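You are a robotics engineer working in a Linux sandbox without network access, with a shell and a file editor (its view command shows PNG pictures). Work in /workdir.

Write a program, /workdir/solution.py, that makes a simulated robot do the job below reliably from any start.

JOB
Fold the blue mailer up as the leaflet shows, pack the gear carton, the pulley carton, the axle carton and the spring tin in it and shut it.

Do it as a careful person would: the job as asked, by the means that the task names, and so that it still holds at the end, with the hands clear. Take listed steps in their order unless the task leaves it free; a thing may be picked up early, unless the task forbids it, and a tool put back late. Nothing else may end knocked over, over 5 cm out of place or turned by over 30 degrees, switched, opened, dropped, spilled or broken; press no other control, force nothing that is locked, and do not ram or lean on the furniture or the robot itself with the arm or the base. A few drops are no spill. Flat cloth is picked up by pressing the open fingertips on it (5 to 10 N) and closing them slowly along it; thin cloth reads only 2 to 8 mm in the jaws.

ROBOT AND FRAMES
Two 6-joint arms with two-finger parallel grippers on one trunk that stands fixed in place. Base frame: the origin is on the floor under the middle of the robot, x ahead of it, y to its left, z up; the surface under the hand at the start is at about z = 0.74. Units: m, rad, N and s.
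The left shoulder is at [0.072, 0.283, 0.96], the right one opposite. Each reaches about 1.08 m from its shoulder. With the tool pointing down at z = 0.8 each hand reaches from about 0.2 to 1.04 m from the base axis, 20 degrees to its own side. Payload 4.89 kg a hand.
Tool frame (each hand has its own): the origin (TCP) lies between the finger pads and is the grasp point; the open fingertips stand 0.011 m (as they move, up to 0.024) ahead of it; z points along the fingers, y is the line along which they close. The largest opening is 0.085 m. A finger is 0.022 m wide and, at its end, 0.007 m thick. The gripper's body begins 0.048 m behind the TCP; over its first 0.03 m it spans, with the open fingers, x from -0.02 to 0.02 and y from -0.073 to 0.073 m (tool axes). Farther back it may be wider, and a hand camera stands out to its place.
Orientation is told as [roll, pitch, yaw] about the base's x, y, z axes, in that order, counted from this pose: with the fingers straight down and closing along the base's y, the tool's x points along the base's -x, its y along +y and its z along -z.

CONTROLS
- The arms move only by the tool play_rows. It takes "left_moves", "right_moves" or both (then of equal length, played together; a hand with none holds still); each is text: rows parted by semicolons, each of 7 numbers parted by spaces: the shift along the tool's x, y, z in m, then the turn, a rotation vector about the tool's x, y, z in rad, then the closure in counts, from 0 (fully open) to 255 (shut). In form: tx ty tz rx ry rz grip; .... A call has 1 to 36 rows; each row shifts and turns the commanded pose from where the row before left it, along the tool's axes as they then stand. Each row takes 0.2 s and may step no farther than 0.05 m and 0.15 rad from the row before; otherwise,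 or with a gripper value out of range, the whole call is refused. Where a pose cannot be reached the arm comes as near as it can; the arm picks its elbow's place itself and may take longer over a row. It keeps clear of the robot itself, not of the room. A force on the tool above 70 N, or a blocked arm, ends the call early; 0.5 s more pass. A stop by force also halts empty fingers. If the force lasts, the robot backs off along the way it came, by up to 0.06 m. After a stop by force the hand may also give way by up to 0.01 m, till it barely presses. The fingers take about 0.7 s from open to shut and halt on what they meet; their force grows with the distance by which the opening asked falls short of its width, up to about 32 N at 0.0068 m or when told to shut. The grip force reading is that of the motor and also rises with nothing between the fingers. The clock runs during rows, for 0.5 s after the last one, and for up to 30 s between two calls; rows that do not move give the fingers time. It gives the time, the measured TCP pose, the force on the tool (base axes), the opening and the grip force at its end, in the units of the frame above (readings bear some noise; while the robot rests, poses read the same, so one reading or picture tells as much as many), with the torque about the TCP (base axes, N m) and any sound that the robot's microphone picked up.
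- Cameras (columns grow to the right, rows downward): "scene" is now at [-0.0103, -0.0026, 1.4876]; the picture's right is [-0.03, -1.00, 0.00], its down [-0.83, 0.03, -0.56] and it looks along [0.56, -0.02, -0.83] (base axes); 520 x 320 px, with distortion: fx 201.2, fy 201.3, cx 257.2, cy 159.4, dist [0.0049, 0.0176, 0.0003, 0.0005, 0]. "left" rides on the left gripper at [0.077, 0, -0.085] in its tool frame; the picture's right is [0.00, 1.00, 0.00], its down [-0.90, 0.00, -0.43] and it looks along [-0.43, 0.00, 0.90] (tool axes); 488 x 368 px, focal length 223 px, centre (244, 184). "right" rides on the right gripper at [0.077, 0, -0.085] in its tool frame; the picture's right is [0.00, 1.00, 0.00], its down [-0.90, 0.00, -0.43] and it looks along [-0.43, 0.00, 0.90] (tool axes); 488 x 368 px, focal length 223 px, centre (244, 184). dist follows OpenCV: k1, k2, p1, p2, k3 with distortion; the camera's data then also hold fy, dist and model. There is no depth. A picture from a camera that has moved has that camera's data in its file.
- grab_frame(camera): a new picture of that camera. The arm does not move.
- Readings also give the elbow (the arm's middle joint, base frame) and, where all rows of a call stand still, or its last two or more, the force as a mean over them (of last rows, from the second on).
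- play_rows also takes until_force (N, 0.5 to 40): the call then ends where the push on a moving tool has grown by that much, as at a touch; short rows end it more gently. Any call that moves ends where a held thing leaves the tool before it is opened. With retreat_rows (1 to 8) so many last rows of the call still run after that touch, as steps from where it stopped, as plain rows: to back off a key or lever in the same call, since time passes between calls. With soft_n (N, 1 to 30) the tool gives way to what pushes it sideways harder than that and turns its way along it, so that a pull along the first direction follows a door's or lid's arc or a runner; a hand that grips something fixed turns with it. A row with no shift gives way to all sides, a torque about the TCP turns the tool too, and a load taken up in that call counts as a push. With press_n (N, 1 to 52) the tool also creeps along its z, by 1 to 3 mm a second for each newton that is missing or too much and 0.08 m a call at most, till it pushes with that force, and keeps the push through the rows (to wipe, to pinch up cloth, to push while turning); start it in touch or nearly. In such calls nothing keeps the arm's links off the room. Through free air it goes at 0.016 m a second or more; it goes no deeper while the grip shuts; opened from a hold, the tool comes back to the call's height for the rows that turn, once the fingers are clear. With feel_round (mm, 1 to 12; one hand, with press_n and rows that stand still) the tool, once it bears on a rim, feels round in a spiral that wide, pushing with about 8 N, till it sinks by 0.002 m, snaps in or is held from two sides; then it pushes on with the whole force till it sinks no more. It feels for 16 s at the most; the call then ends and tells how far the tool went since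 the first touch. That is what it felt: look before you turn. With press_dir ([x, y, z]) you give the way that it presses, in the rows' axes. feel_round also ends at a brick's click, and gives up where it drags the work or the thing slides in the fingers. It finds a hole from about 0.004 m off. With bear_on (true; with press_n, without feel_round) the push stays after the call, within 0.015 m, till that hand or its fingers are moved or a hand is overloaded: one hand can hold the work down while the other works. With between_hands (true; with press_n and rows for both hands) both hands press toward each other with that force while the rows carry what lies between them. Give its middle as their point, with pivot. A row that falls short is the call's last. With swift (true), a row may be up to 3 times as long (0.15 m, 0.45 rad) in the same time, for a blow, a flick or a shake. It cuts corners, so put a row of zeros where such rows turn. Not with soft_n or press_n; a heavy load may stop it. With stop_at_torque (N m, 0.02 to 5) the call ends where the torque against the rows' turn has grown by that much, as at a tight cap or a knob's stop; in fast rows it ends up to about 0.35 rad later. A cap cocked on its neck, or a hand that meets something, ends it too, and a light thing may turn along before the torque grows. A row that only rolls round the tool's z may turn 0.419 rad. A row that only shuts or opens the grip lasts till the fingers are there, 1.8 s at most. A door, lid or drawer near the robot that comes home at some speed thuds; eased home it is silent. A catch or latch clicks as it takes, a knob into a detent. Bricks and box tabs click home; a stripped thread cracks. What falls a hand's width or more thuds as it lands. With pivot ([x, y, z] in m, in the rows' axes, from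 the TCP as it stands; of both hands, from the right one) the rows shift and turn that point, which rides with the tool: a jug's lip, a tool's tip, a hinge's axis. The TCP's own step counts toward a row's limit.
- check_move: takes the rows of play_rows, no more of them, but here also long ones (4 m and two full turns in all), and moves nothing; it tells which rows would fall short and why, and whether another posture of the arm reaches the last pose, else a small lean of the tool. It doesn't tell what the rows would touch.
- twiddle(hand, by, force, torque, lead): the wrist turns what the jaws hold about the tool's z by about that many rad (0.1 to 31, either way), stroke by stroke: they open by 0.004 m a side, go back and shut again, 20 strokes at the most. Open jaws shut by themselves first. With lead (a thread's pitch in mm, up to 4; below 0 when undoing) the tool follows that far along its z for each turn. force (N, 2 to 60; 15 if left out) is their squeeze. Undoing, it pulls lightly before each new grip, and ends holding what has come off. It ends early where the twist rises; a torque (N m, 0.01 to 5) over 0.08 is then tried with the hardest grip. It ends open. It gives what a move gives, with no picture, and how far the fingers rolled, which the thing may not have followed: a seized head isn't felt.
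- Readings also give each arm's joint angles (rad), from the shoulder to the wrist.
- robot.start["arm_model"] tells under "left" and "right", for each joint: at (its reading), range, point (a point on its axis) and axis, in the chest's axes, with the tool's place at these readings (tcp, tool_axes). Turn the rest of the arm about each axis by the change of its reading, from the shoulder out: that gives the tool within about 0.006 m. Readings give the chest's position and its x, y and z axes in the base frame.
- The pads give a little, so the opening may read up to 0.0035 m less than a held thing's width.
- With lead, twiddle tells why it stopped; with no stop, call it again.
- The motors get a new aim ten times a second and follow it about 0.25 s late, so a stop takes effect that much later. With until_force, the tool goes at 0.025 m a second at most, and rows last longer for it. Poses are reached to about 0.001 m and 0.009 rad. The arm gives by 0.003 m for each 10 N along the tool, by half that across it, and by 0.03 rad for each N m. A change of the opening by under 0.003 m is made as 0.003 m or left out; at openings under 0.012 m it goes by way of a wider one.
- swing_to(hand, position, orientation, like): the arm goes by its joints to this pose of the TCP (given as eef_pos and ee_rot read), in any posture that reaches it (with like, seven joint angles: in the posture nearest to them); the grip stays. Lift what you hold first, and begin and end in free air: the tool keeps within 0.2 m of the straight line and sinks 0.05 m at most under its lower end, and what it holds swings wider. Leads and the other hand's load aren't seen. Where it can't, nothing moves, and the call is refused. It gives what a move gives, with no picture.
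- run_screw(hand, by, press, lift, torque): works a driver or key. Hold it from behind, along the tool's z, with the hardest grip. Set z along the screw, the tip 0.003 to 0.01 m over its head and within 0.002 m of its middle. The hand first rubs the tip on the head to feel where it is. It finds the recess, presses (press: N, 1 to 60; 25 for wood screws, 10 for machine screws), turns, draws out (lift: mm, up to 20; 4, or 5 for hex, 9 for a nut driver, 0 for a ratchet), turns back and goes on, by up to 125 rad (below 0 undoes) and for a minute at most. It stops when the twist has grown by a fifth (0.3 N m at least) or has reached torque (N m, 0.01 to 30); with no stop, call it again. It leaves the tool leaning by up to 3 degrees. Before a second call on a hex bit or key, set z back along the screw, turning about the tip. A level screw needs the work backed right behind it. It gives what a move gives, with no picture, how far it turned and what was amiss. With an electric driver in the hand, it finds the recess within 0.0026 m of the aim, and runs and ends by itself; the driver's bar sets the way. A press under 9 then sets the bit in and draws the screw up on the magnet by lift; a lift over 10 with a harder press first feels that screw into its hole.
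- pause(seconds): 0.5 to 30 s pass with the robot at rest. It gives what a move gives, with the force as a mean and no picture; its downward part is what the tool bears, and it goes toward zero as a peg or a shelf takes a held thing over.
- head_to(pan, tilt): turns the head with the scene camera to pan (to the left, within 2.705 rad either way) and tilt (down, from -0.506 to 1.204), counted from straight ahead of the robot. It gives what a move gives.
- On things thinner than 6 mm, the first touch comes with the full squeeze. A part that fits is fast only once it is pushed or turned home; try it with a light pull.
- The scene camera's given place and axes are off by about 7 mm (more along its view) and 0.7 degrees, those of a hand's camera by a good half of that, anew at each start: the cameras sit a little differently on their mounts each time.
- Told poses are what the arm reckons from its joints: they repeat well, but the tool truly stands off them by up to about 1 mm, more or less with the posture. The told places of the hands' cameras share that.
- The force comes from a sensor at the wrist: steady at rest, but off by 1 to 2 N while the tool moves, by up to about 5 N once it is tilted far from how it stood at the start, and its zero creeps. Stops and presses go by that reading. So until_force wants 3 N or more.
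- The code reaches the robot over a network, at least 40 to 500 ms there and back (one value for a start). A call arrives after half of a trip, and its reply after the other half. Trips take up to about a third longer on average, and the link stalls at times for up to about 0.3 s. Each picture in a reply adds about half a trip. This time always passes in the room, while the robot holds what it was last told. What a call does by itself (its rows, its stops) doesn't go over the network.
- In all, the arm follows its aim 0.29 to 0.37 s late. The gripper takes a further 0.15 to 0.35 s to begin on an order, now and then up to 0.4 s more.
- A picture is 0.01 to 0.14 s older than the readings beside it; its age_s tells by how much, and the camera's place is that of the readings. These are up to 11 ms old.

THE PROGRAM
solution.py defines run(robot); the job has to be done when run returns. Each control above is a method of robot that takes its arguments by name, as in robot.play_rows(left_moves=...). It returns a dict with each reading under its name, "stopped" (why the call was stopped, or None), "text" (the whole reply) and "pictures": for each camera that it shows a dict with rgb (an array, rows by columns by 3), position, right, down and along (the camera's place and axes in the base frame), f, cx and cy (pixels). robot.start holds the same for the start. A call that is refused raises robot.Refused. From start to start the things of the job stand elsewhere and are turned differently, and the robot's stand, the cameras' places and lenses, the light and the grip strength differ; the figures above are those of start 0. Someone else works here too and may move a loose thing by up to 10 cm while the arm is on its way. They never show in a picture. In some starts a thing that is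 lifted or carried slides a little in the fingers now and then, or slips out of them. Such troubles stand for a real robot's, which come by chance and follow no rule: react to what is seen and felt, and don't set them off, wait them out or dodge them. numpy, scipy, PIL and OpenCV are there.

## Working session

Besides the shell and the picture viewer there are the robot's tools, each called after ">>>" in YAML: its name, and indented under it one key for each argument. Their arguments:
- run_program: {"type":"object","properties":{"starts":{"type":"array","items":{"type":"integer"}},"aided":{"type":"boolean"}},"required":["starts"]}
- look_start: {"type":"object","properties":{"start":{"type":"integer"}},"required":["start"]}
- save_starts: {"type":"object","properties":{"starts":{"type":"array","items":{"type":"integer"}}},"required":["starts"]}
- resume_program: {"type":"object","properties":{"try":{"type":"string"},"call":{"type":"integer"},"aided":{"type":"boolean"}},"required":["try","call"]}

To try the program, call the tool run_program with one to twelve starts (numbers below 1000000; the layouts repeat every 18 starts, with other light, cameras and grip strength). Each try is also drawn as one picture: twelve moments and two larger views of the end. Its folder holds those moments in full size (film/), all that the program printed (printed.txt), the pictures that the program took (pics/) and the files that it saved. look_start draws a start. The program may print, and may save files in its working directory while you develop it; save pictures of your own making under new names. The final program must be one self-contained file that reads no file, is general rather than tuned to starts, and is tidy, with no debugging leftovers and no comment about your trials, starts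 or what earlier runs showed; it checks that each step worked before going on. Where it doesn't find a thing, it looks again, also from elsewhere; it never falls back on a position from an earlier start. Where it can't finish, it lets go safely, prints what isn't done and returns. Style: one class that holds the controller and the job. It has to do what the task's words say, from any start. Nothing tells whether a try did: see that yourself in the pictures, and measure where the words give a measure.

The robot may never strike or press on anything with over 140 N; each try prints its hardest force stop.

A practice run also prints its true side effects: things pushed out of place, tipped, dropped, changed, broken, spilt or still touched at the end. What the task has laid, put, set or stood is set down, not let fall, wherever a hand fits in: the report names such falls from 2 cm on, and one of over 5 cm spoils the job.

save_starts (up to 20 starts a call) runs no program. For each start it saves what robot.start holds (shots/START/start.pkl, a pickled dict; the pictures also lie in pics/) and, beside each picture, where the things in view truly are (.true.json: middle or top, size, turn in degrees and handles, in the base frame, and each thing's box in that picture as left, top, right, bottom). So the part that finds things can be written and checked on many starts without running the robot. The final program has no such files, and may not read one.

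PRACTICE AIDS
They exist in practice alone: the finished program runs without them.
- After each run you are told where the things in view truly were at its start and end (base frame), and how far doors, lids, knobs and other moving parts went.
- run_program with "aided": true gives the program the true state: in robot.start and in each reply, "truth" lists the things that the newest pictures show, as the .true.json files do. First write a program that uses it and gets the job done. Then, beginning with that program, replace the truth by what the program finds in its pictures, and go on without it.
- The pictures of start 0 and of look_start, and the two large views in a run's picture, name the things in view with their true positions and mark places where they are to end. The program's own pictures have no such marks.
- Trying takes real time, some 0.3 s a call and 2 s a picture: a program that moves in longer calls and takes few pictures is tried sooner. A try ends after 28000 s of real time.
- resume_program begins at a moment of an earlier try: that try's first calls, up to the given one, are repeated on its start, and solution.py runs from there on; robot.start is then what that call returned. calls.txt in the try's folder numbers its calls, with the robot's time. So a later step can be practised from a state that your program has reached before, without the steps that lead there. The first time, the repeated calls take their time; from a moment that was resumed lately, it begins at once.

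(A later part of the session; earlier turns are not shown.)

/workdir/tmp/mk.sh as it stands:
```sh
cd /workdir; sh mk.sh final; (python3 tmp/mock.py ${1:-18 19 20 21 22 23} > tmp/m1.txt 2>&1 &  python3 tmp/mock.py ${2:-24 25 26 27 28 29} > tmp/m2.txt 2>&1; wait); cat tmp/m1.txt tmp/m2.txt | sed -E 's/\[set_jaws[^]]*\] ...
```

```bash
cd /workdir; ls; ls runs | tail -20; wc -l src/*; cat sum.sh; cat mk.sh
```

```text
__pycache__
dev
dev_033
l2.sh
last.sh
mk.sh
pics
runs
shots
show.py
solution.py
src
start0
sum.sh
tmp
038_start47
038_start48
038_start49
038_start50
038_start51
039_start40
040_start54
040_start67
041_start55
041_start56
041_start57
041_start58
041_start59
041_start62
041_start63
041_start65
041_start68
041_start69
041_start70
041_start71
  105 src/a_head.py
  224 src/b_control.py
  418 src/c_vision.py
  170 src/d_plan.py
  328 src/e_fold.py
  189 src/f_pack.py
  121 src/g_job.py
 1555 total
# sum.sh RUN : condensed logs
for d in /workdir/runs/$1*; do echo "## $(basename $d)"; grep -E "^(PRINT|PLAN [a-z ]* [1-9]|END|CRASH|=== again)|BAD|LOST|NONE|would|limit" $d/log.txt | cut -c1-${2:-170}; done
# mk.sh [dev settings...]: final build with no args = "final"
cd /workdir; cat src/a_head.py src/b_control.py src/c_vision.py src/d_plan.py src/e_fold.py src/f_pack.py src/g_job.py > solution.py
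if [ "$1" != final ]; then cat dev/harness.py >> solution.py; for a in "$@"; do echo "Dev.$a" >> solution.py; done; fi
python3 -m py_compile solution.py && echo built
```

```bash
cd /workdir; for d in runs/041_*; do echo "## $d"; grep -E "^(PRINT|CRASH|END|=== again)" $d/log.txt | cut -c1-220; done
```

```text
## runs/041_start55
PRINT Mishap in lifting the back wall: the right hand did not get through: out of reach.
PRINT Mishap in lifting the back wall: the right hand did not get through: out of reach.
PRINT Mishap in lifting the back wall: the right hand did not get through: out of reach.
PRINT Mishap in lifting the back wall: the right hand did not get through: out of reach.
PRINT Mishap in lifting the back wall: the right hand did not get through: out of reach.
PRINT Mishap in lifting the back wall: the right hand did not get through: out of reach.
PRINT Giving up: lifting the back wall did not work
PRINT Not done: lifting the back wall, raising the front wall, squaring the back wall, straightening the lid, folding the right back ear, folding the right front ear, folding the left back ear, folding the left front ear
END sim 400 {'back': 0, 'lfe': 0, 'low': 0, 'lr': 0, 'liw': 0, 'rfe': 0, 'rbe': 0, 'row': 0, 'rr': 0, 'riw': 0, 'x': 358, 'y': -287, 'yaw': -106} {'g': '-185 -161 9', 'p': '-278 98 9', 'a': '-219 184 8', 's': '-295 235 9
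## runs/041_start56
PRINT Mishap in lifting the back wall: the jaws did not close on the gear carton.
=== again
PRINT The mailer is folded, packed and shut.
END sim 1048 {'front': 89, 'back': 91, 'lid': 92, 'low': 90, 'lr': 92, 'liw': 87, 'lw': 92, 'row': 90, 'rr': 94, 'riw': 86, 'rw': 92} {'g': '-55 26 12', 'p': '-59 -21 12', 'a': '42 37 11', 's': '25 -13 12'}
## runs/041_start57
PRINT Mishap in rolling the right wall: the right inner wall jams.
=== again
PRINT Mishap in rolling the right wall: the right inner wall jams.
=== again
PRINT Mishap in rolling the right wall: the right inner wall jams.
=== again
PRINT Mishap in rolling the right wall: the right inner wall jams.
=== again
PRINT Mishap in rolling the right wall: the right inner wall jams.
=== again
PRINT Mishap in rolling the right wall: the right inner wall jams.
PRINT Giving up: rolling the right wall did not work
PRINT Not done: rolling the right wall, folding the right wing, folding the left wing, creasing the tuck flap, packing the gear carton, packing the pulley carton, packing the axle carton, packing the spring tin, checking
END sim 1041 {'lid': -5, 'tuck': 0, 'lfe': 90, 'lr': 93, 'liw': 86, 'lw': 0, 'rfe': 88, 'rbe': 88, 'rr': 54, 'riw': 25, 'rw': 0, 'x': 586, 'y': -174, 'yaw': -56} {'g': '-259 -136 9', 'p': '-347 -54 9', 'a': '-351 17 8', 
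## runs/041_start58
PRINT Mishap in lifting the back wall: the hands did not get through: stopped in row 25 (left hand): the force on the tool passed its limit at 70 N (the readings are from after the stop); the commanded pose is now the me
=== again
PRINT Mishap in folding the right front ear: the fold did not stay.
=== again
PRINT Mishap in folding the right wing: the fold did not stay.
=== again
PRINT The mailer is folded, packed and shut.
END sim 1329 {'front': 89, 'back': 91, 'lid': 92, 'low': 90, 'lr': 93, 'liw': 86, 'lw': 91, 'row': 90, 'rr': 93, 'riw': 86, 'rw': 91} {'g': '-56 26 12', 'p': '-61 -22 12', 'a': '40 35 11', 's': '25 -15 12'}
## runs/041_start59
PRINT Mishap in lifting the back wall: the left hand did not get through: stopped in row 13 (left hand): the arm was blocked (forearm on something outside); the commanded pose is now the measured one.
=== again
PRINT Mishap in lifting the back wall: the left hand did not get through: stopped in row 13 (left hand): the arm was blocked (forearm on something outside); the commanded pose is now the measured one.
=== again
PRINT Mishap in lifting the back wall: the left hand did not get through: stopped in row 13 (left hand): the arm was blocked (forearm on something outside); the commanded pose is now the measured one.
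=== again
PRINT Mishap in lifting the back wall: the left hand did not get through: stopped in row 13 (left hand): the arm was blocked (forearm on something outside); the commanded pose is now the measured one.
=== again
PRINT Mishap in lifting the back wall: the left hand did not get through: stopped in row 13 (left hand): the arm was blocked (forearm on something outside); the commanded pose is now the measured one.
=== again
PRINT Mishap in lifting the back wall: the left hand did not get through: stopped in row 13 (left hand): the arm was blocked (forearm on something outside); the commanded pose is now the measured one.
PRINT Giving up: lifting the back wall did not work
PRINT Not done: lifting the back wall, raising the front wall, squaring the back wall, straightening the lid, folding the right back ear, folding the right front ear, folding the left back ear, folding the left front ear
END sim 520 {'front': 0, 'back': 0, 'lid': 0, 'lfe': 0, 'lbe': 0, 'low': 0, 'lr': 0, 'liw': 0, 'lw': 0, 'x': 713, 'y': -103, 'yaw': -53} {'g': '-337 210 9', 'p': '-302 -167 9', 'a': '-360 317 8', 's': '-328 36 9'}
## runs/041_start62
PRINT Mishap in lifting the back wall: the hands did not get through: stopped in row 26 (right hand): the force on the tool passed its limit at 70 N (the readings are from after the stop); the commanded pose is now the m
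=== again
PRINT Mishap in folding the right wing: the fold did not stay.
=== again
PRINT The mailer is folded, packed and shut.
END sim 1366 {'front': 89, 'back': 91, 'lid': 91, 'low': 90, 'lr': 93, 'liw': 87, 'lw': 91, 'row': 90, 'rr': 93, 'riw': 86, 'rw': 94} {'g': '-55 25 12', 'p': '-58 -24 12', 'a': '41 37 11', 's': '27 -12 12'}
## runs/041_start63
PRINT Mishap in raising the front wall: the fold did not stay.
=== again
PRINT The mailer is folded, packed and shut.
END sim 1049 {'front': 89, 'back': 91, 'lid': 92, 'low': 90, 'lr': 92, 'liw': 87, 'lw': 92, 'row': 90, 'rr': 93, 'riw': 86, 'rw': 91} {'g': '-57 23 13', 'p': '-62 -24 13', 'a': '38 37 12', 's': '23 -13 13'}
## runs/041_start65
PRINT Mishap in lifting the back wall: the right hand did not get through: out of reach.
PRINT Mishap in lifting the back wall: the right hand did not get through: out of reach.
PRINT Mishap in lifting the back wall: the right hand did not get through: out of reach.
PRINT Mishap in lifting the back wall: the right hand did not get through: out of reach.
PRINT Mishap in lifting the back wall: the right hand did not get through: out of reach.
PRINT Mishap in lifting the back wall: the right hand did not get through: out of reach.
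PRINT Giving up: lifting the back wall did not work
PRINT Backing off: the right hand did not get through: out of reach
PRINT Not done: lifting the back wall, raising the front wall, squaring the back wall, straightening the lid, folding the right back ear, folding the right front ear, folding the left back ear, folding the left front ear
END sim 230 {'back': 7, 'lid': 17, 'tuck': 0, 'lfe': 0, 'lbe': 0, 'low': 0, 'lr': 0, 'liw': 1, 'lw': 1, 'x': 519, 'y': 27, 'yaw': -113} {'g': '-19 -191 10', 'p': '-171 -184 10', 'a': '-262 -122 9', 's': '-310 -23 10'}
## runs/041_start68
PRINT Mishap in raising the front wall: the right hand did not get through: out of reach.
PRINT Mishap in raising the front wall: the right hand did not get through: out of reach.
PRINT Mishap in raising the front wall: the right hand did not get through: out of reach.
PRINT Mishap in raising the front wall: the right hand did not get through: out of reach.
PRINT Mishap in raising the front wall: the right hand did not get through: out of reach.
PRINT Mishap in raising the front wall: the right hand did not get through: out of reach.
PRINT Giving up: raising the front wall did not work
PRINT Not done: raising the front wall, squaring the back wall, straightening the lid, folding the right back ear, folding the right front ear, folding the left back ear, folding the left front ear, rolling the left wall
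END sim 247 {'front': 88, 'lid': 15, 'tuck': 0, 'lfe': -16, 'lw': 1, 'rfe': -16, 'rbe': 0, 'row': 0, 'rr': 0, 'rw': 0, 'x': 362, 'y': -229, 'yaw': -106} {'g': '-347 -172 9', 'p': '-361 110 9', 'a': '-417 -64 8', 's': '-3
## runs/041_start69
PRINT Mishap in packing the gear carton: the jaws did not close on the gear carton.
=== again
PRINT The mailer is folded, packed and shut.
END sim 1107 {'front': 90, 'back': 91, 'lid': 92, 'low': 90, 'lr': 94, 'liw': 86, 'lw': 90, 'row': 90, 'rr': 93, 'riw': 86, 'rw': 93} {'g': '-55 25 12', 'p': '-59 -24 12', 'a': '42 36 11', 's': '25 -13 12'}
## runs/041_start70
PRINT Mishap in rolling the right wall: the fold did not stay.
=== again
PRINT Mishap in rolling the right wall: the fold did not stay.
=== again
PRINT Mishap in rolling the right wall: the fold did not stay.
=== again
PRINT Mishap in rolling the right wall: the fold did not stay.
=== again
PRINT Mishap in rolling the right wall: the fold did not stay.
=== again
PRINT Mishap in rolling the right wall: the fold did not stay.
PRINT Giving up: rolling the right wall did not work
PRINT Not done: rolling the right wall, folding the right wing, folding the left wing, creasing the tuck flap, packing the gear carton, packing the pulley carton, packing the axle carton, packing the spring tin, checking
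END sim 1136 {'lid': -2, 'tuck': 0, 'low': 90, 'lr': 92, 'liw': 87, 'lw': 0, 'rfe': 94, 'rr': 58, 'riw': 50, 'rw': 0, 'x': 578, 'y': -147, 'yaw': -57} {'g': '-236 -119 9', 'p': '-241 133 9', 'a': '-318 56 8', 's': '-304 
## runs/041_start71
PRINT The mailer is folded, packed and shut.
END sim 1075 {'front': 90, 'back': 91, 'lid': 92, 'low': 90, 'lr': 92, 'liw': 87, 'lw': 93, 'row': 90, 'rr': 93, 'riw': 86, 'rw': 92} {'g': '-54 29 13', 'p': '-61 -23 13', 'a': '40 34 12', 's': '26 -14 13'}
```

```bash
cd /workdir; cat src/a_head.py src/b_control.py
```

```text
"""Folds the blue mailer, packs the three cartons and the tin in it and shuts it.

Lengths are millimetres, angles degrees and forces newtons. The mailer frame has its origin on the
table under the middle of the mailer's floor, x to the right, y toward the lid and z up. A side is
-1 (left) or +1 (right). One hand holds the card while the other folds it.
"""
import re
from collections import namedtuple
from functools import partial
from itertools import permutations

import cv2
import numpy as np
from scipy import ndimage
from scipy.spatial import ConvexHull
from scipy.spatial.transform import Rotation

LEFT, RIGHT, SCENE = "left", "right", "scene"
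HAND = {-1: LEFT, 1: RIGHT}
SIDE = {LEFT: -1, RIGHT: 1}
POINTING_DOWN = np.diag([-1.0, 1.0, -1.0])
CARD = 3.0
CELL = 5.0
TRIES = 6

Pose = namedtuple("Pose", "tcp axes width")
Fit = namedtuple("Fit", "state share score")
Item = namedtuple("Item", "length width rounding grip_turn drop nudge slot")

# In packing order. The hand cannot reach the walls with a carton in it, so each is set down at
# `drop`, slid by `nudge` toward the lid, let go and pushed to `slot`. `grip_turn` is the angle from
# its length to the line of the jaws.
ITEMS = {
    "gear carton": Item(70, 48, 0, 0, (-15, 12), 15, (-49, 27)),
    "pulley carton": Item(60, 44, 0, 0, (-15, -28), 6.5, (-53, -21.5)),
    "axle carton": Item(80, 26, 0, 90, (42, 2), 0, (42, 37)),
    "spring tin": Item(52, 52, 26, 0, (26, -13), 0, (26, -13)),
}
ITEM_HEIGHT = 18.0


def vec(*values):
    return np.array(values, float)


def sin(angle):
    return np.sin(np.radians(angle))


def cos(angle):
    return np.cos(np.radians(angle))


def heading(direction):
    return np.degrees(np.arctan2(direction[1], direction[0]))


def wrap(angle):
    return (angle + 180) % 360 - 180


def unit(vectors):
    return vectors / (np.linalg.norm(vectors, axis=-1, keepdims=True) + 1e-12)


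def turn(x=0.0, y=0.0, z=0.0):
    """The rotation matrix of a rotation vector."""
    return cv2.Rodrigues(np.radians(vec(x, y, z)))[0]


def pointing(azimuth, lean_x=0.0, lean_y=0.0):
    """Tool axes: fingers down, the camera's side toward the azimuth, the wrist leaning toward +x and +y."""
    return turn(x=-lean_y) @ turn(y=lean_x) @ turn(z=azimuth + 180) @ POINTING_DOWN


def cut_panels():
    """The blank: name -> (parent, point on the crease, axis of the crease, outline)."""
    def mirrored(half):
        return half + [(-x, y) for x, y in reversed(half)]

    panels = {"floor": (None, None, None, mirrored([(108, -61.5), (108, 61.5)]))}
    for end, name in ((-1, "front"), (1, "back")):
        panels[name] = ("floor", (0, 61.5 * end), (end, 0), mirrored([(105, 61.5 * end), (105, 124.5 * end)]))
    panels["lid"] = ("back", (0, 124.5), (1, 0), mirrored([(97, 124.5), (97, 244.2)]))
    panels["tuck"] = ("lid", (0, 244.2), (1, 0), mirrored([(92.5, 244.2), (92.5, 278), (90, 288), (81, 297.5), (71, 300.5)]))
    for side, hand in HAND.items():
        def add(name, parent, half):
            outline = [(side * x, y) for x, y in half]
            panels[f"{hand} {name}"] = (parent, (outline[0][0], 0), (0, -side), outline)

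        def strip(near, far, near_half, far_half):
            return [(near, -near_half), (far, -far_half), (far, far_half), (near, near_half)]

        for end, name in ((-1, "front"), (1, "back")):
            ear = [(105, 64.5), (162.2, 65), (162.2, 106), (138, 119.6), (105, 122.3)]
            add(f"{name} ear", name, [(x, y * end) for x, y in ear])
        add("outer wall", "floor", strip(108, 171.3, 62.5, 62.5))
        add("rim", f"{hand} outer wall", strip(171.3, 178.2, 58.3, 58.3))
        add("inner wall", f"{hand} rim", strip(178.2, 238.5, 58.3, 55.3))
        add("wing", "lid", [(97, 125), (111, 129.7), (123, 138.5), (138, 156), (150.7, 177), (150.7, 218), (97, 237.3)])
    return panels


PANELS = cut_panels()
CREASES = [name for name in PANELS if name != "floor"]

class MailerJob:
    """The controller and the job. A step that goes wrong raises RuntimeError and is tried again."""

    def __init__(self, robot):
        self.robot = robot
        self.reply = robot.start
        self.goal = {hand: Pose(*self.measured(hand), self.opening(hand)) for hand in SIDE}
        self.holds, self.stage, self.expected = {}, None, {}
        self.state = {"x": 0.0, "y": 0.0, "yaw": 0.0, "z": 740.0, **dict.fromkeys(CREASES, 0.0),
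                      **{(camera, i): 0.0 for camera in (LEFT, RIGHT, SCENE) for i in range(6)}}
        self.table_colour, self.table, self.items = {}, {}, {}
        self.model_card()

    # ---------------------------------------------------------------- readings and frames

    def note(self, reply):
        self.reply = {**self.reply, **reply}
        return reply

    def measured(self, hand):
        axes = Rotation.from_euler("xyz", self.reply[hand + "_ee_rot"]).as_matrix() @ POINTING_DOWN
        return 1000 * vec(*self.reply[hand + "_eef_pos"]), axes

    def opening(self, hand):
        return 1000 * self.reply[hand + "_gripper_width"]

    def shoulder(self, hand):
        start = self.robot.start
        return 1000 * (vec(*start["chest position"]) + start["arm_model"][hand]["point"][0])

    @staticmethod
    def tip_length(width):
        """How far the fingertips stand ahead of the TCP."""
        return np.interp(width, [0, 18, 31, 45, 58, 72, 85.3], [24.5, 24.6, 23.8, 22.2, 19.9, 16, 11.2])

    @property
    def frame(self):
        return turn(z=self.state["yaw"]), vec(self.state["x"], self.state["y"], self.state["z"])

    def to_mailer(self, point):
        axes, origin = self.frame
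        return (point - origin) @ axes

    def to_base(self, point):
        axes, origin = self.frame
        return origin + point @ axes.T

    def tip(self, hand, offset=(0, 0, 0)):
        tcp, axes = self.measured(hand)
        return self.to_mailer(tcp + axes @ (vec(0, 0, self.tip_length(self.opening(hand))) + offset))

    def force(self, hand):
        return vec(*self.reply[hand + "_wrist_force"]) @ self.frame[0]

    def pose(self, point, axes, width=0.0, offset=(0, 0, 0)):
        """The pose that puts the middle of the fingertips, or a spot offset from it, at a point of the mailer frame."""
        axes = self.frame[0] @ axes
        return Pose(self.to_base(vec(*point)) - axes @ (vec(0, 0, self.tip_length(width)) + offset), axes, width)

    def leeway(self, hand, tcp, axes):
        """About how far the tool may stray from here before the arm is at a limit or meets the robot."""
        side, wrist = SIDE[hand], tcp - 242 * axes[:, 2]
        x, y, z = np.moveaxis(wrist - self.shoulder(hand), -1, 0)
        span = np.hypot(x, y)
        ahead = np.sqrt(np.maximum(span ** 2 - 133 ** 2, 1))
        swing = np.degrees(np.arctan2(y, x) - side * np.arctan2(133, ahead))
        pitch = np.degrees(np.arctan2(axes[0, 2] * cos(swing) + axes[1, 2] * sin(swing), -axes[2, 2]))
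        stretch = np.hypot(ahead - 100 * cos(pitch), z - 100 * sin(pitch))
        outward = cos(pitch) * (axes[0, 0] * cos(swing) + axes[1, 0] * sin(swing)) + sin(pitch) * axes[2, 0]
        roll_left = np.degrees(np.arccos(np.clip(outward, -1, 1))) - 5
        from_other = np.linalg.norm((wrist - self.shoulder(HAND[-side]))[..., :2], axis=-1)
        from_trunk = np.minimum(tcp[..., 0], wrist[..., 0]) + np.maximum(abs(wrist[..., 1]) - 450, 0) - 215
        return np.min([817 - stretch, stretch - 164, span - 160, 4 * roll_left, from_other - 285 - 0.2 * (z - 100), from_trunk], axis=0)

    def in_reach(self, hand, pose):
        """The pose, drawn toward the middle of the arm's range as far as is needed."""
        home = vec(480, -300 * SIDE[hand], pose.tcp[2])
        places = np.linspace(pose.tcp, home, 40)
        return pose._replace(tcp=places[np.minimum(self.leeway(hand, places, pose.axes), 12).argmax()])

    # ---------------------------------------------------------------- motion

    def between(self, hand, a, b, step, rows):
        """Rows from one pose to the next; the hand rolls the way that keeps its last joint off its stop."""
        def angles(pose):
            lean_x, lean_y, roll = Rotation.from_matrix(pose.axes @ POINTING_DOWN).as_euler("XYZ", degrees=True)
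            away = heading(pose.tcp - 242 * pose.axes[:, 2] - self.shoulder(hand)) - 12 * SIDE[hand]
            return vec(lean_x, lean_y, away + wrap(roll - away))

        first, last = angles(a), angles(b)
        if abs(wrap(last[2] - first[2])) < 30:
            last[2] = first[2] + wrap(last[2] - first[2])
        count = int(max(rows, np.ceil(np.linalg.norm(b.tcp - a.tcp) / step), np.ceil(np.linalg.norm(last - first) / 7.5)))
        while True:
            turns = Rotation.from_euler("XYZ", np.linspace(first, last, count + 1), degrees=True)
            if (turns[:-1].inv() * turns[1:]).magnitude().max() < 0.145:
                break
            count += 1
        places = np.linspace(a.tcp, b.tcp, count + 1)
        return [Pose(tcp, axes @ POINTING_DOWN, b.width) for tcp, axes in zip(places[1:], turns[1:].as_matrix())]

    def row(self, hand, pose):
        """The row of play_rows that takes a hand on to a pose."""
        last, self.goal[hand] = self.goal[hand], pose
        change = np.r_[(pose.tcp - last.tcp) @ last.axes / 1000, Rotation.from_matrix(last.axes.T @ pose.axes).as_rotvec()]
        closure = np.interp(pose.width, [0, 2.7, 8, 12.6, 18, 31.3, 45.1, 58.5, 72.2, 85.3], [255, 245, 230, 215, 200, 160, 120, 80, 40, 0])
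        return " ".join(f"{value:.6f}" for value in change) + f" {round(float(closure))}"

    def play(self, paths, **options):
        """One call of play_rows, with a path for one hand or for both; gives why it stopped."""
        moves = {hand + "_moves": ";".join(self.row(hand, pose) for pose in path) for hand, path in paths.items()}
        try:
            reply = self.note(self.robot.play_rows(**moves, **options))
        except self.robot.Refused as refusal:
            for hand in paths:
                self.settle(hand)
            raise RuntimeError(f"a move was refused: {refusal}") from refusal
        return reply["stopped"] or ("out of reach" if "out of reach" in reply["text"] else "")

    def move(self, hand, *poses, step=40, rows=1, **options):
        """Takes a hand through poses, in steps no longer than `step` and with at least `rows` rows to each."""
        def rows_through(targets):
            return [row for a, b in zip([self.goal[hand], *targets], targets) for row in self.between(hand, a, b, step, rows)]

        path, restarts = rows_through(poses), 0
        while path:
            part, path = path[:36], path[36:]
            stopped = self.play({hand: part}, **options)
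            if not stopped:
                continue
            self.settle(hand)
            restarts += 1
            if "held thing" in stopped and restarts < 6:
                rest = part[min(int(re.search(r"row (\d+)", stopped)[1]), len(part)) - 1:]
                path = rows_through(rest[:1]) + rest[1:] + path
            elif stopped == "out of reach" and np.linalg.norm(self.goal[hand].tcp - part[-1].tcp) < 12:
                path = rows_through(path[:1]) + path[1:]
            else:
                raise RuntimeError(f"the {hand} hand did not get through: {stopped}")

    def settle(self, hand):
        """Takes the measured pose as the commanded one."""
        self.goal[hand] = Pose(*self.measured(hand), self.goal[hand].width)

    def shift(self, hand, by, **options):
        self.move(hand, self.goal[hand]._replace(tcp=self.goal[hand].tcp + self.frame[0] @ by), **options)

    def set_jaws(self, hand, width, rows=4):
        self.move(hand, self.goal[hand]._replace(width=width), rows=rows)

    def pause(self, seconds):
        self.note(self.robot.pause(seconds=seconds))

    def touch_down(self, hand, depth=25, force=4):
        """Lowers the hand till it touches; gives the height of the fingertips."""
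        start = self.goal[hand]
        path = self.between(hand, start, start._replace(tcp=start.tcp - (0, 0, depth)), 3, 1)
        stopped = self.play({hand: path}, until_force=force)
        if "as much as was asked" in stopped:
            self.goal[hand] = start._replace(tcp=vec(*start.tcp[:2], self.measured(hand)[0][2]))
        elif stopped:
            self.settle(hand)
        return self.tip(hand)[2]

    def land(self, hand, point, axes, offset):
        """Sets the shut fingertips on the table beside the card; gives their height."""
        self.move(hand, self.pose((*point[:2], 60), axes, 0, offset), self.pose((*point[:2], 25), axes, 0, offset))
        height = self.touch_down(hand, 32)
        if height > 2.2:
            raise RuntimeError("the fingertip came down on something")
        return height

    def feel_edge(self, hand, direction, force, first=5.0):
        """Steps along the table till the card's edge pushes back."""
        before = self.force(hand) @ direction
        self.shift(hand, direction * first - (0, 0, 0.5), step=2)
        for _ in range(10):
            push = before - self.force(hand) @ direction
            if push > force - 0.7:
                return
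            self.shift(hand, direction * (1.8 if push < 2.5 else max((force - push) / 3, 0.7)))
        raise RuntimeError("the fingertip did not meet the card's edge")

    def bear_down(self, hand, force):
        """Presses down, and keeps pressing while the other hand works."""
        down = [float(value) for value in -self.goal[hand].axes[2]]
        self.move(hand, self.goal[hand], rows=4, press_n=force, press_dir=down, bear_on=True)
        self.settle(hand)
        self.holds[hand] = force

    def rise(self, hand, height):
        """Goes straight up from wherever the hand is, pressed in or not."""
        for _ in range(2):
            self.settle(hand)
            if self.tip(hand)[2] < height - 5:
                self.shift(hand, (0, 0, height - self.tip(hand)[2]))
        self.settle(hand)

    def overhead(self, hand, target, height, swing=0.0, width=0.0):
        """A pose for a view of a target on the table, with the camera swung from the side that faces the shoulder."""
        azimuth = heading(self.shoulder(hand) - target) + swing
        place = vec(target[0] + 38 * cos(azimuth), target[1] + 38 * sin(azimuth), self.state["z"] + height)
        return self.in_reach(hand, Pose(place + (0, 0, self.tip_length(width)), pointing(azimuth), width))

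    def park(self, hand, work=None):
        """Takes the hand high up to its own side, out of the way of work at a point or at the mailer."""
        side, work = SIDE[hand], self.frame[1] if work is None else work
        parked = self.overhead(hand, vec(420, -side * np.clip(430 - side * work[1], 150, 500), 0), 300, 80 * side)
        if np.linalg.norm(self.measured(hand)[0] - parked.tcp) > 15:
            self.settle(hand)
            above = self.goal[hand]._replace(tcp=vec(*self.goal[hand].tcp[:2], parked.tcp[2]))
            self.move(hand, self.in_reach(hand, above), parked, step=48)

    @staticmethod
    def perch_place(side):
        """Where a hand waits between steps: in front of its corner of the mailer, which its camera sees between the jaws."""
        return vec(170 * side, -70, 200), pointing(-90 + 50 * side, 17 * side, -14)

    def perch(self, hand):
        if abs(wrap(self.state["yaw"] + 80)) > 65:
            self.park(hand)
        else:
            self.move(hand, self.in_reach(hand, self.pose(*self.perch_place(SIDE[hand]), 85)))
```

```bash
cd /workdir; cat src/d_plan.py src/g_job.py
```

```text
    # ---------------------------------------------------------------- making room

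    def stages(self):
        """For each stage of the work, its most awkward poses and the spots where a fingertip lands on the table."""
        def pinch(side):
            return [(HAND[side], (45 * side, -61.5, 38), pointing(90 - 90 * side, 20 * side))]

        def ears(side):
            return [(HAND[side], *self.ear_contact(side, *where)) for where in ((1, -36), (1, -36, 100), (1, 60), (-1, -36, 100), (-1, 90))]

        def wall(side):
            return [(HAND[side], (x * side, 0, z), pointing(-90)) for x, z in ((250, 0), (250, 60), (100, 15), (100, 110))]

        def wing(side):
            return [(HAND[side], (x * side, y, z), pointing(90 + 90 * side, 62 * side)) for x, y, z in ((188, 114, 163), (75, 50, 135))]

        shutting = [(RIGHT, (110, -5, 66), pointing(0, 17)), (LEFT, (0, 115, 260), pointing(180, 0, 18)),
                    (LEFT, (0, -74, 68), pointing(180, 0, -25))]
        return {
            "walls": ([(LEFT, (-178, 0, 0), pointing(180, -30)), (RIGHT, (-119, 233, 60), pointing(20)),
                       (RIGHT, (-119, 80, 170), pointing(0, -10, 15)), (RIGHT, (-85, -132, 0), pointing(0)),
                       (RIGHT, (-78, -60, 55), pointing(0, 0, -12)), (RIGHT, (-70, 115, 50), pointing(0, 0, 40)),
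                       (RIGHT, (-70, 150, 150), pointing(0, 0, 25)), (RIGHT, (125, 70, 135), pointing(0, 10, 10))],
                      [(-122, 240), (-85, -137)]),
            "right ears": (pinch(-1) + ears(1), []),
            "left side": (pinch(1) + ears(-1) + wall(-1), [(-253, 0)]),
            "right side": (pinch(-1) + wall(1) + wing(1), [(253, 0)]),
            "lid flaps": (pinch(1) + wing(-1) + [(LEFT, (0, 61, 294), pointing(180)), (LEFT, (0, 150, 155), pointing(180, 0, -29))], []),
            "packing": (shutting + [(LEFT, (42, 0, 5), pointing(180)), (LEFT, (26, -13, 105), pointing(-90))], []),
            "shutting": (shutting, []),
        }

    def outline(self):
        """Points round the mailer's panels, in the mailer frame."""
        return np.unique(np.round(self.to_mailer(self.border_points(self.state)) * (1, 1, 0) / 6) * 6, axis=0)[::2]

    def from_items(self, names):
        """The distance of each cell of the map from the named items."""
        distances = [self.outside_item(name, self.items[name], self.table["grid"])[0] for name in names if name in self.items]
        return np.min(distances + [np.full(self.table["taken"].shape, 1000.0)], axis=0)

    def shortfall(self, layer, places, wanted):
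        """By how much the nearest of some places (last axis but one) is nearer than wanted, on a map of distances."""
        return np.maximum((wanted - self.map_value(layer, places)).max(-1), 0)

    def awkwardness(self, stage, origins, yaw, from_taken, from_items):
        """What it costs to work a stage with the mailer at each origin; about 10 is worth a slide."""
        (poses, landings), axes = stage, turn(z=yaw)
        leeway = np.min([self.leeway(hand, origins + axes @ (point - 24.5 * tool[:, 2]), axes @ tool) for hand, point, tool in poses], axis=0)
        hands = np.array([point - back * tool[:, 2] for *_, point, tool in poses + [self.perch_place(side) for side in HAND]
                          for back in (0, 100, 200, 300)])
        cost = np.maximum(36 - leeway, 0) ** 2 / 14
        cost += self.shortfall(self.table["from tall"], origins[..., None, :] + hands @ axes.T, 75 - hands[:, 2] / 4) / 2
        for x, y in landings:
            spot = origins[..., None, :] + axes @ (x, y, 0)
            cost += 4 * self.shortfall(self.table["from edge"], spot, 25) + 4 * self.shortfall(from_taken, spot, 35)
            cost += 2 * self.shortfall(self.table["from tall"], spot, 70) + 5 * (self.shortfall(from_items, spot, 28) > 0)
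        return cost

    def plan_slide(self, name, reluctance):
        """The cheapest way, as places (x, y, yaw), to where a stage can be worked; staying is a way of one place."""
        stages, outline = self.stages(), self.outline()
        stage, *later = list(stages.values())[list(stages).index(name):]
        from_taken, from_items, from_edge = self.distances(self.table["taken"]), self.from_items(ITEMS), self.table["from edge"]
        if self.awkwardness(stage, self.frame[1], self.state["yaw"], from_taken, from_items) < reluctance:
            return vec(self.state["x"], self.state["y"], self.state["yaw"])[None]
        origins = self.level_grid(self.frame[1], 300, 10, self.state["z"])
        yaws = self.state["yaw"] + np.arange(-180, 181, 5)
        crossing, staying = np.full((2, len(yaws), *origins.shape[:2]), 1e4)
        floor = np.array([(x, y, 0) for x in (-108, 108) for y in (-61.5, 61.5)])
        for index, yaw in enumerate(yaws):
            if abs(yaw + 80) > max(abs(self.state["yaw"] + 80), 55) + 11:
                continue
            card, corners, core = (origins[:, :, None] + points @ turn(z=yaw).T for points in (outline, floor, 0.75 * floor))
            crossing[index] = (0.2 + 0.15 * self.shortfall(from_taken, card, 22) ** 2 + 0.2 * self.shortfall(from_items, card, 8)
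                               + self.shortfall(from_edge, core, 15))
            staying[index] = (self.awkwardness(stage, origins, yaw, from_taken, from_items)
                              + sum(np.minimum(self.awkwardness(other, origins, yaw, from_taken, from_items) / 2, 7) for other in later)
                              + 2 * self.shortfall(from_edge, corners, 15) + 2 * self.shortfall(self.table["from tall"], card, 20)
                              + (max(abs(yaw + 80) - 25, 0) / 5) ** 2)
        here = tuple(size // 2 for size in crossing.shape)
        staying[here] -= reluctance
        cost = np.full(crossing.shape, np.inf)
        cost[here] = 0
        for _ in range(70):
            cost = np.minimum(cost, crossing + np.minimum(ndimage.minimum_filter(cost, 3) + 0.1, ndimage.minimum_filter(
                cost, footprint=ndimage.generate_binary_structure(3, 1))))
        way = [np.unravel_index((cost + staying).argmin(), cost.shape)]
        while way[-1] != here:
            corner = np.maximum(np.subtract(way[-1], 1), 0)
            around = cost[tuple(slice(low, i + 2) for low, i in zip(corner, way[-1]))]
            way.append(tuple(corner + np.unravel_index(around.argmin(), around.shape)))
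        return np.array([(*origins[row, column, :2], yaws[index]) for index, row, column in reversed(way)])

    def needed_room(self, way, stages):
        """The distance of each cell of the map from where the mailer will pass and the fingertips will land."""
        grid = self.table["grid"]
        swept = np.any([self.silhouette({**self.state, "x": x, "y": y, "yaw": yaw}, grid) for x, y, yaw in way], axis=0)
        landings = [way[-1, :2] + turn(z=way[-1, 2])[:2, :2] @ spot for name in stages for spot in self.stages()[name][1]]
        return np.min([self.distances(swept)] + [np.linalg.norm(grid[..., :2] - spot, axis=-1) - 22 for spot in landings], axis=0)

    def make_room(self, stage):
        """Slides the mailer to where both arms can work on it, and sets aside the items that are in the way."""
        names = list(self.stages())
        for count in range(14):
            way = self.plan_slide(stage, 10 + 1.5 * count)
            room = self.needed_room(way, [stage])
            wanted = 6 if len(way) > 1 else -np.inf
            in_the_way = [name for name in self.items if not self.in_mailer(name)
                          and (room[self.from_items([name]) < 0].min() < wanted or any(
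                              self.outside_item(name, self.items[name], self.to_base(vec(*spot, 0)))[0] < 28
                              for spot in self.stages()[stage][1] if len(way) == 1))]
            if not in_the_way and len(way) == 1:
                return
            for hand in SIDE:
                self.park(hand)
            for name in in_the_way:
                self.set_aside(name, self.needed_room(way, names[names.index(stage):]))
            if not in_the_way:
                self.slide(way[:9])

    def ride(self, pose, way):
        """The poses of a hand that rides with the mailer along a way."""
        origin, turns = self.frame[1], [turn(z=yaw - self.state["yaw"]) for yaw in way[:, 2]]
        return [Pose(vec(*place[:2], origin[2]) + turned @ (pose.tcp - origin), turned @ pose.axes, pose.width)
                for place, turned in zip(way, turns)]

    def ease(self, hand, path):
        """The least room that a hand has along a path, within its range and from tall things."""
        return min(min(self.leeway(hand, tcp, axes), self.map_value(self.table["from tall"], tcp) - 55) for tcp, axes, _ in path)

    def slide(self, way):
        """Takes the mailer along a way of places (x, y, yaw)."""
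        way = ndimage.zoom(np.vstack([way[:1], (way[:-2] + way[1:-1] + way[2:]) / 3, way[-1:]]), (2, 1), order=1)
        self.expected = dict(zip(("x", "y", "yaw"), way[-1]))
        if self.state["front"] > 70:
            self.drag_by_wall(way)
        else:
            self.drag_flat(np.vstack([way, 2 * way[-1] - way[-2]]))
        self.locate()

    def drag_by_wall(self, way):
        hand = max(SIDE, key=lambda hand: self.ease(hand, self.ride(self.pose(*self.wall_grip(SIDE[hand])), way)))
        self.perch(hand)
        self.pinch_wall(SIDE[hand])
        self.move(hand, *self.ride(self.goal[hand], way))
        self.set_jaws(hand, 30)
        self.rise(hand, 150)

    def drag_flat(self, way):
        """Presses the fingertips of both hands on the card, far apart so that it also follows their turn."""
        def stroke(hand, spot):
            middle = self.ride(self.pose((*spot, 0), np.eye(3)), way)[len(way) // 2].tcp
            axes = pointing(heading(self.shoulder(hand) - middle) - way[len(way) // 2, 2])
            down = [self.pose((*spot, height), axes) for height in (28, 18, 9, 2, -4, -4)]
            along = self.ride(down[-1], way)
            return down + along + [along[-1]._replace(tcp=along[-1].tcp + (0, 0, up)) for up in (0, 0, 15, 50, 90, 130, 170)]

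        def merit(paths):
            abreast = min(left.tcp[1] - right.tcp[1] for left, right in zip(paths[LEFT], paths[RIGHT]))
            return min(*(self.ease(hand, path) for hand, path in paths.items()), 40) + abreast / 8

        spots = [(-190, 0), (190, 0)] + ([(0, -95), (0, 205)] if self.state["back"] < 10 else [])
        paths = max(({LEFT: stroke(LEFT, a), RIGHT: stroke(RIGHT, b)} for a, b in permutations(spots, 2)
                     if np.hypot(*np.subtract(a, b)) > 260), key=merit)
        for hand, (first, *_) in paths.items():
            self.move(hand, self.in_reach(hand, first._replace(tcp=first.tcp + (0, 0, 270))), first._replace(tcp=first.tcp + (0, 0, 90)), first)
        stopped = self.play(paths)
        if stopped:
            raise RuntimeError(f"the hands did not get through: {stopped}")
    # ---------------------------------------------------------------- the job

    def retreat(self):
        """Frees each hand that is not holding the mailer, and takes it up."""
        for hand in SIDE:
            if hand not in self.holds:
                self.settle(hand)
                self.set_jaws(hand, min(self.opening(hand) + 12, 85))
                if self.tip(hand)[2] < 150:
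                    self.shift(hand, self.frame[0].T @ self.goal[hand].axes[:, 2] * -70)
                self.rise(hand, 200)

    def recover(self, hands):
        """After a mishap: lets go, and looks at the mailer and the items anew, moving the hands in the given order."""
        self.retreat()
        if not self.table:
            return
        self.let_go()
        for hand in hands:
            self.perch(hand)
        self.locate()
        for hand in hands:
            self.park(hand)
        views = self.look(SCENE, LEFT, RIGHT)
        for name in ITEMS:
            if not self.in_mailer(name):
                self.see_item(name, views, 160)

    def attempt(self, what, step, *arguments):
        for count in range(TRIES):
            try:
                if count:
                    self.recover((LEFT, RIGHT) if count % 2 else (RIGHT, LEFT))
                return step(*arguments)
            except RuntimeError as mishap:
                print(f"Mishap in {what}: {mishap}.")
        raise RuntimeError(f"{what} did not work")

    def take_hold(self, stage):
        """Lets go, makes room for a stage, and takes hold of the mailer as the stage needs it."""
        self.let_go()
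        self.locate()
        self.make_room(stage)
        for hand in SIDE:
            self.perch(hand)
        self.locate()
        before = self.frame[1]
        {"walls": self.hold_panel, "right ears": partial(self.hold_wall, -1, 18), "left side": partial(self.hold_wall, 1, 18),
         "right side": partial(self.hold_wall, -1, 30), "lid flaps": partial(self.hold_wall, 1, 30, 32, 15),
         "packing": lambda: None, "shutting": self.hold_rim}[stage]()
        self.locate()
        if np.linalg.norm(self.frame[1] - before) > 8:
            raise RuntimeError("the mailer has moved")
        self.stage = stage

    def fold(self, stage, hand, action, limits):
        """Makes a fold unless the cameras show its creases within their limits, and checks it."""
        def done():
            return all(low <= self.state[name] <= high for name, (low, high) in limits.items())

        if self.stage != stage and not done():
            self.take_hold(stage)
        if done():
            return
        for holder, force in list(self.holds.items()):
            if self.force(holder)[2] < 0.4 * force:
                self.bear_down(holder, force)
        action()
        self.perch(hand)
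        expected = self.expected
        self.locate()
        if not done():
            self.expected = expected
            raise RuntimeError("the fold did not stay")

    def steps(self):
        """The job, as (what, method, its arguments)."""
        def ears(side, stage):
            return [(f"folding the {HAND[side]} {wall} ear", self.fold, stage, HAND[side], partial(self.fold_ear, side, end),
                     {f"{HAND[side]} {wall} ear": (75, 115)}) for end, wall in ((1, "back"), (-1, "front"))]

        def wall(side, stage):
            return (f"rolling the {HAND[side]} wall", self.fold, stage, HAND[side], partial(self.roll_side, side),
                    {f"{HAND[side]} outer wall": (84, 96)})

        def wing(side, stage):
            return (f"folding the {HAND[side]} wing", self.fold, stage, HAND[side], partial(self.fold_wing, side),
                    {f"{HAND[side]} wing": (83, 110)})

        return [
            ("finding the blank", self.survey),
            ("lifting the back wall", self.fold, "walls", RIGHT, self.lift_back, {"back": (50, 110)}),
            ("raising the front wall", self.fold, "walls", RIGHT, self.raise_front, {"front": (80, 105)}),
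            ("squaring the back wall", self.fold, "walls", RIGHT, self.press_back, {"back": (82, 105)}),
            ("straightening the lid", self.fold, "walls", RIGHT, self.straighten_lid, {"lid": (-15, 6)}),
            *ears(1, "right ears"), *ears(-1, "left side"), wall(-1, "left side"), wall(1, "right side"),
            wing(1, "right side"), wing(-1, "lid flaps"),
            ("creasing the tuck flap", self.fold, "lid flaps", LEFT, self.crease_tuck, {"tuck": (35, 90)}),
            *[(f"packing the {name}", self.pack, name) for name in ITEMS],
            ("checking the contents", self.check_contents),
            ("shutting the lid", self.fold, "shutting", LEFT, self.shut_lid, {"lid": (85, 100)}),
        ]

    def run(self):
        left = self.steps()
        try:
            while left:
                self.attempt(*left[0])
                left.pop(0)
        except RuntimeError as mishap:
            print(f"Giving up: {mishap}")
        try:
            self.holds.clear()
            self.retreat()
        except RuntimeError as mishap:
            print(f"Backing off: {mishap}")
        print("Not done: " + ", ".join(step[0] for step in left) if left else "The mailer is folded, packed and shut.")


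def run(robot):
    MailerJob(robot).run()
```

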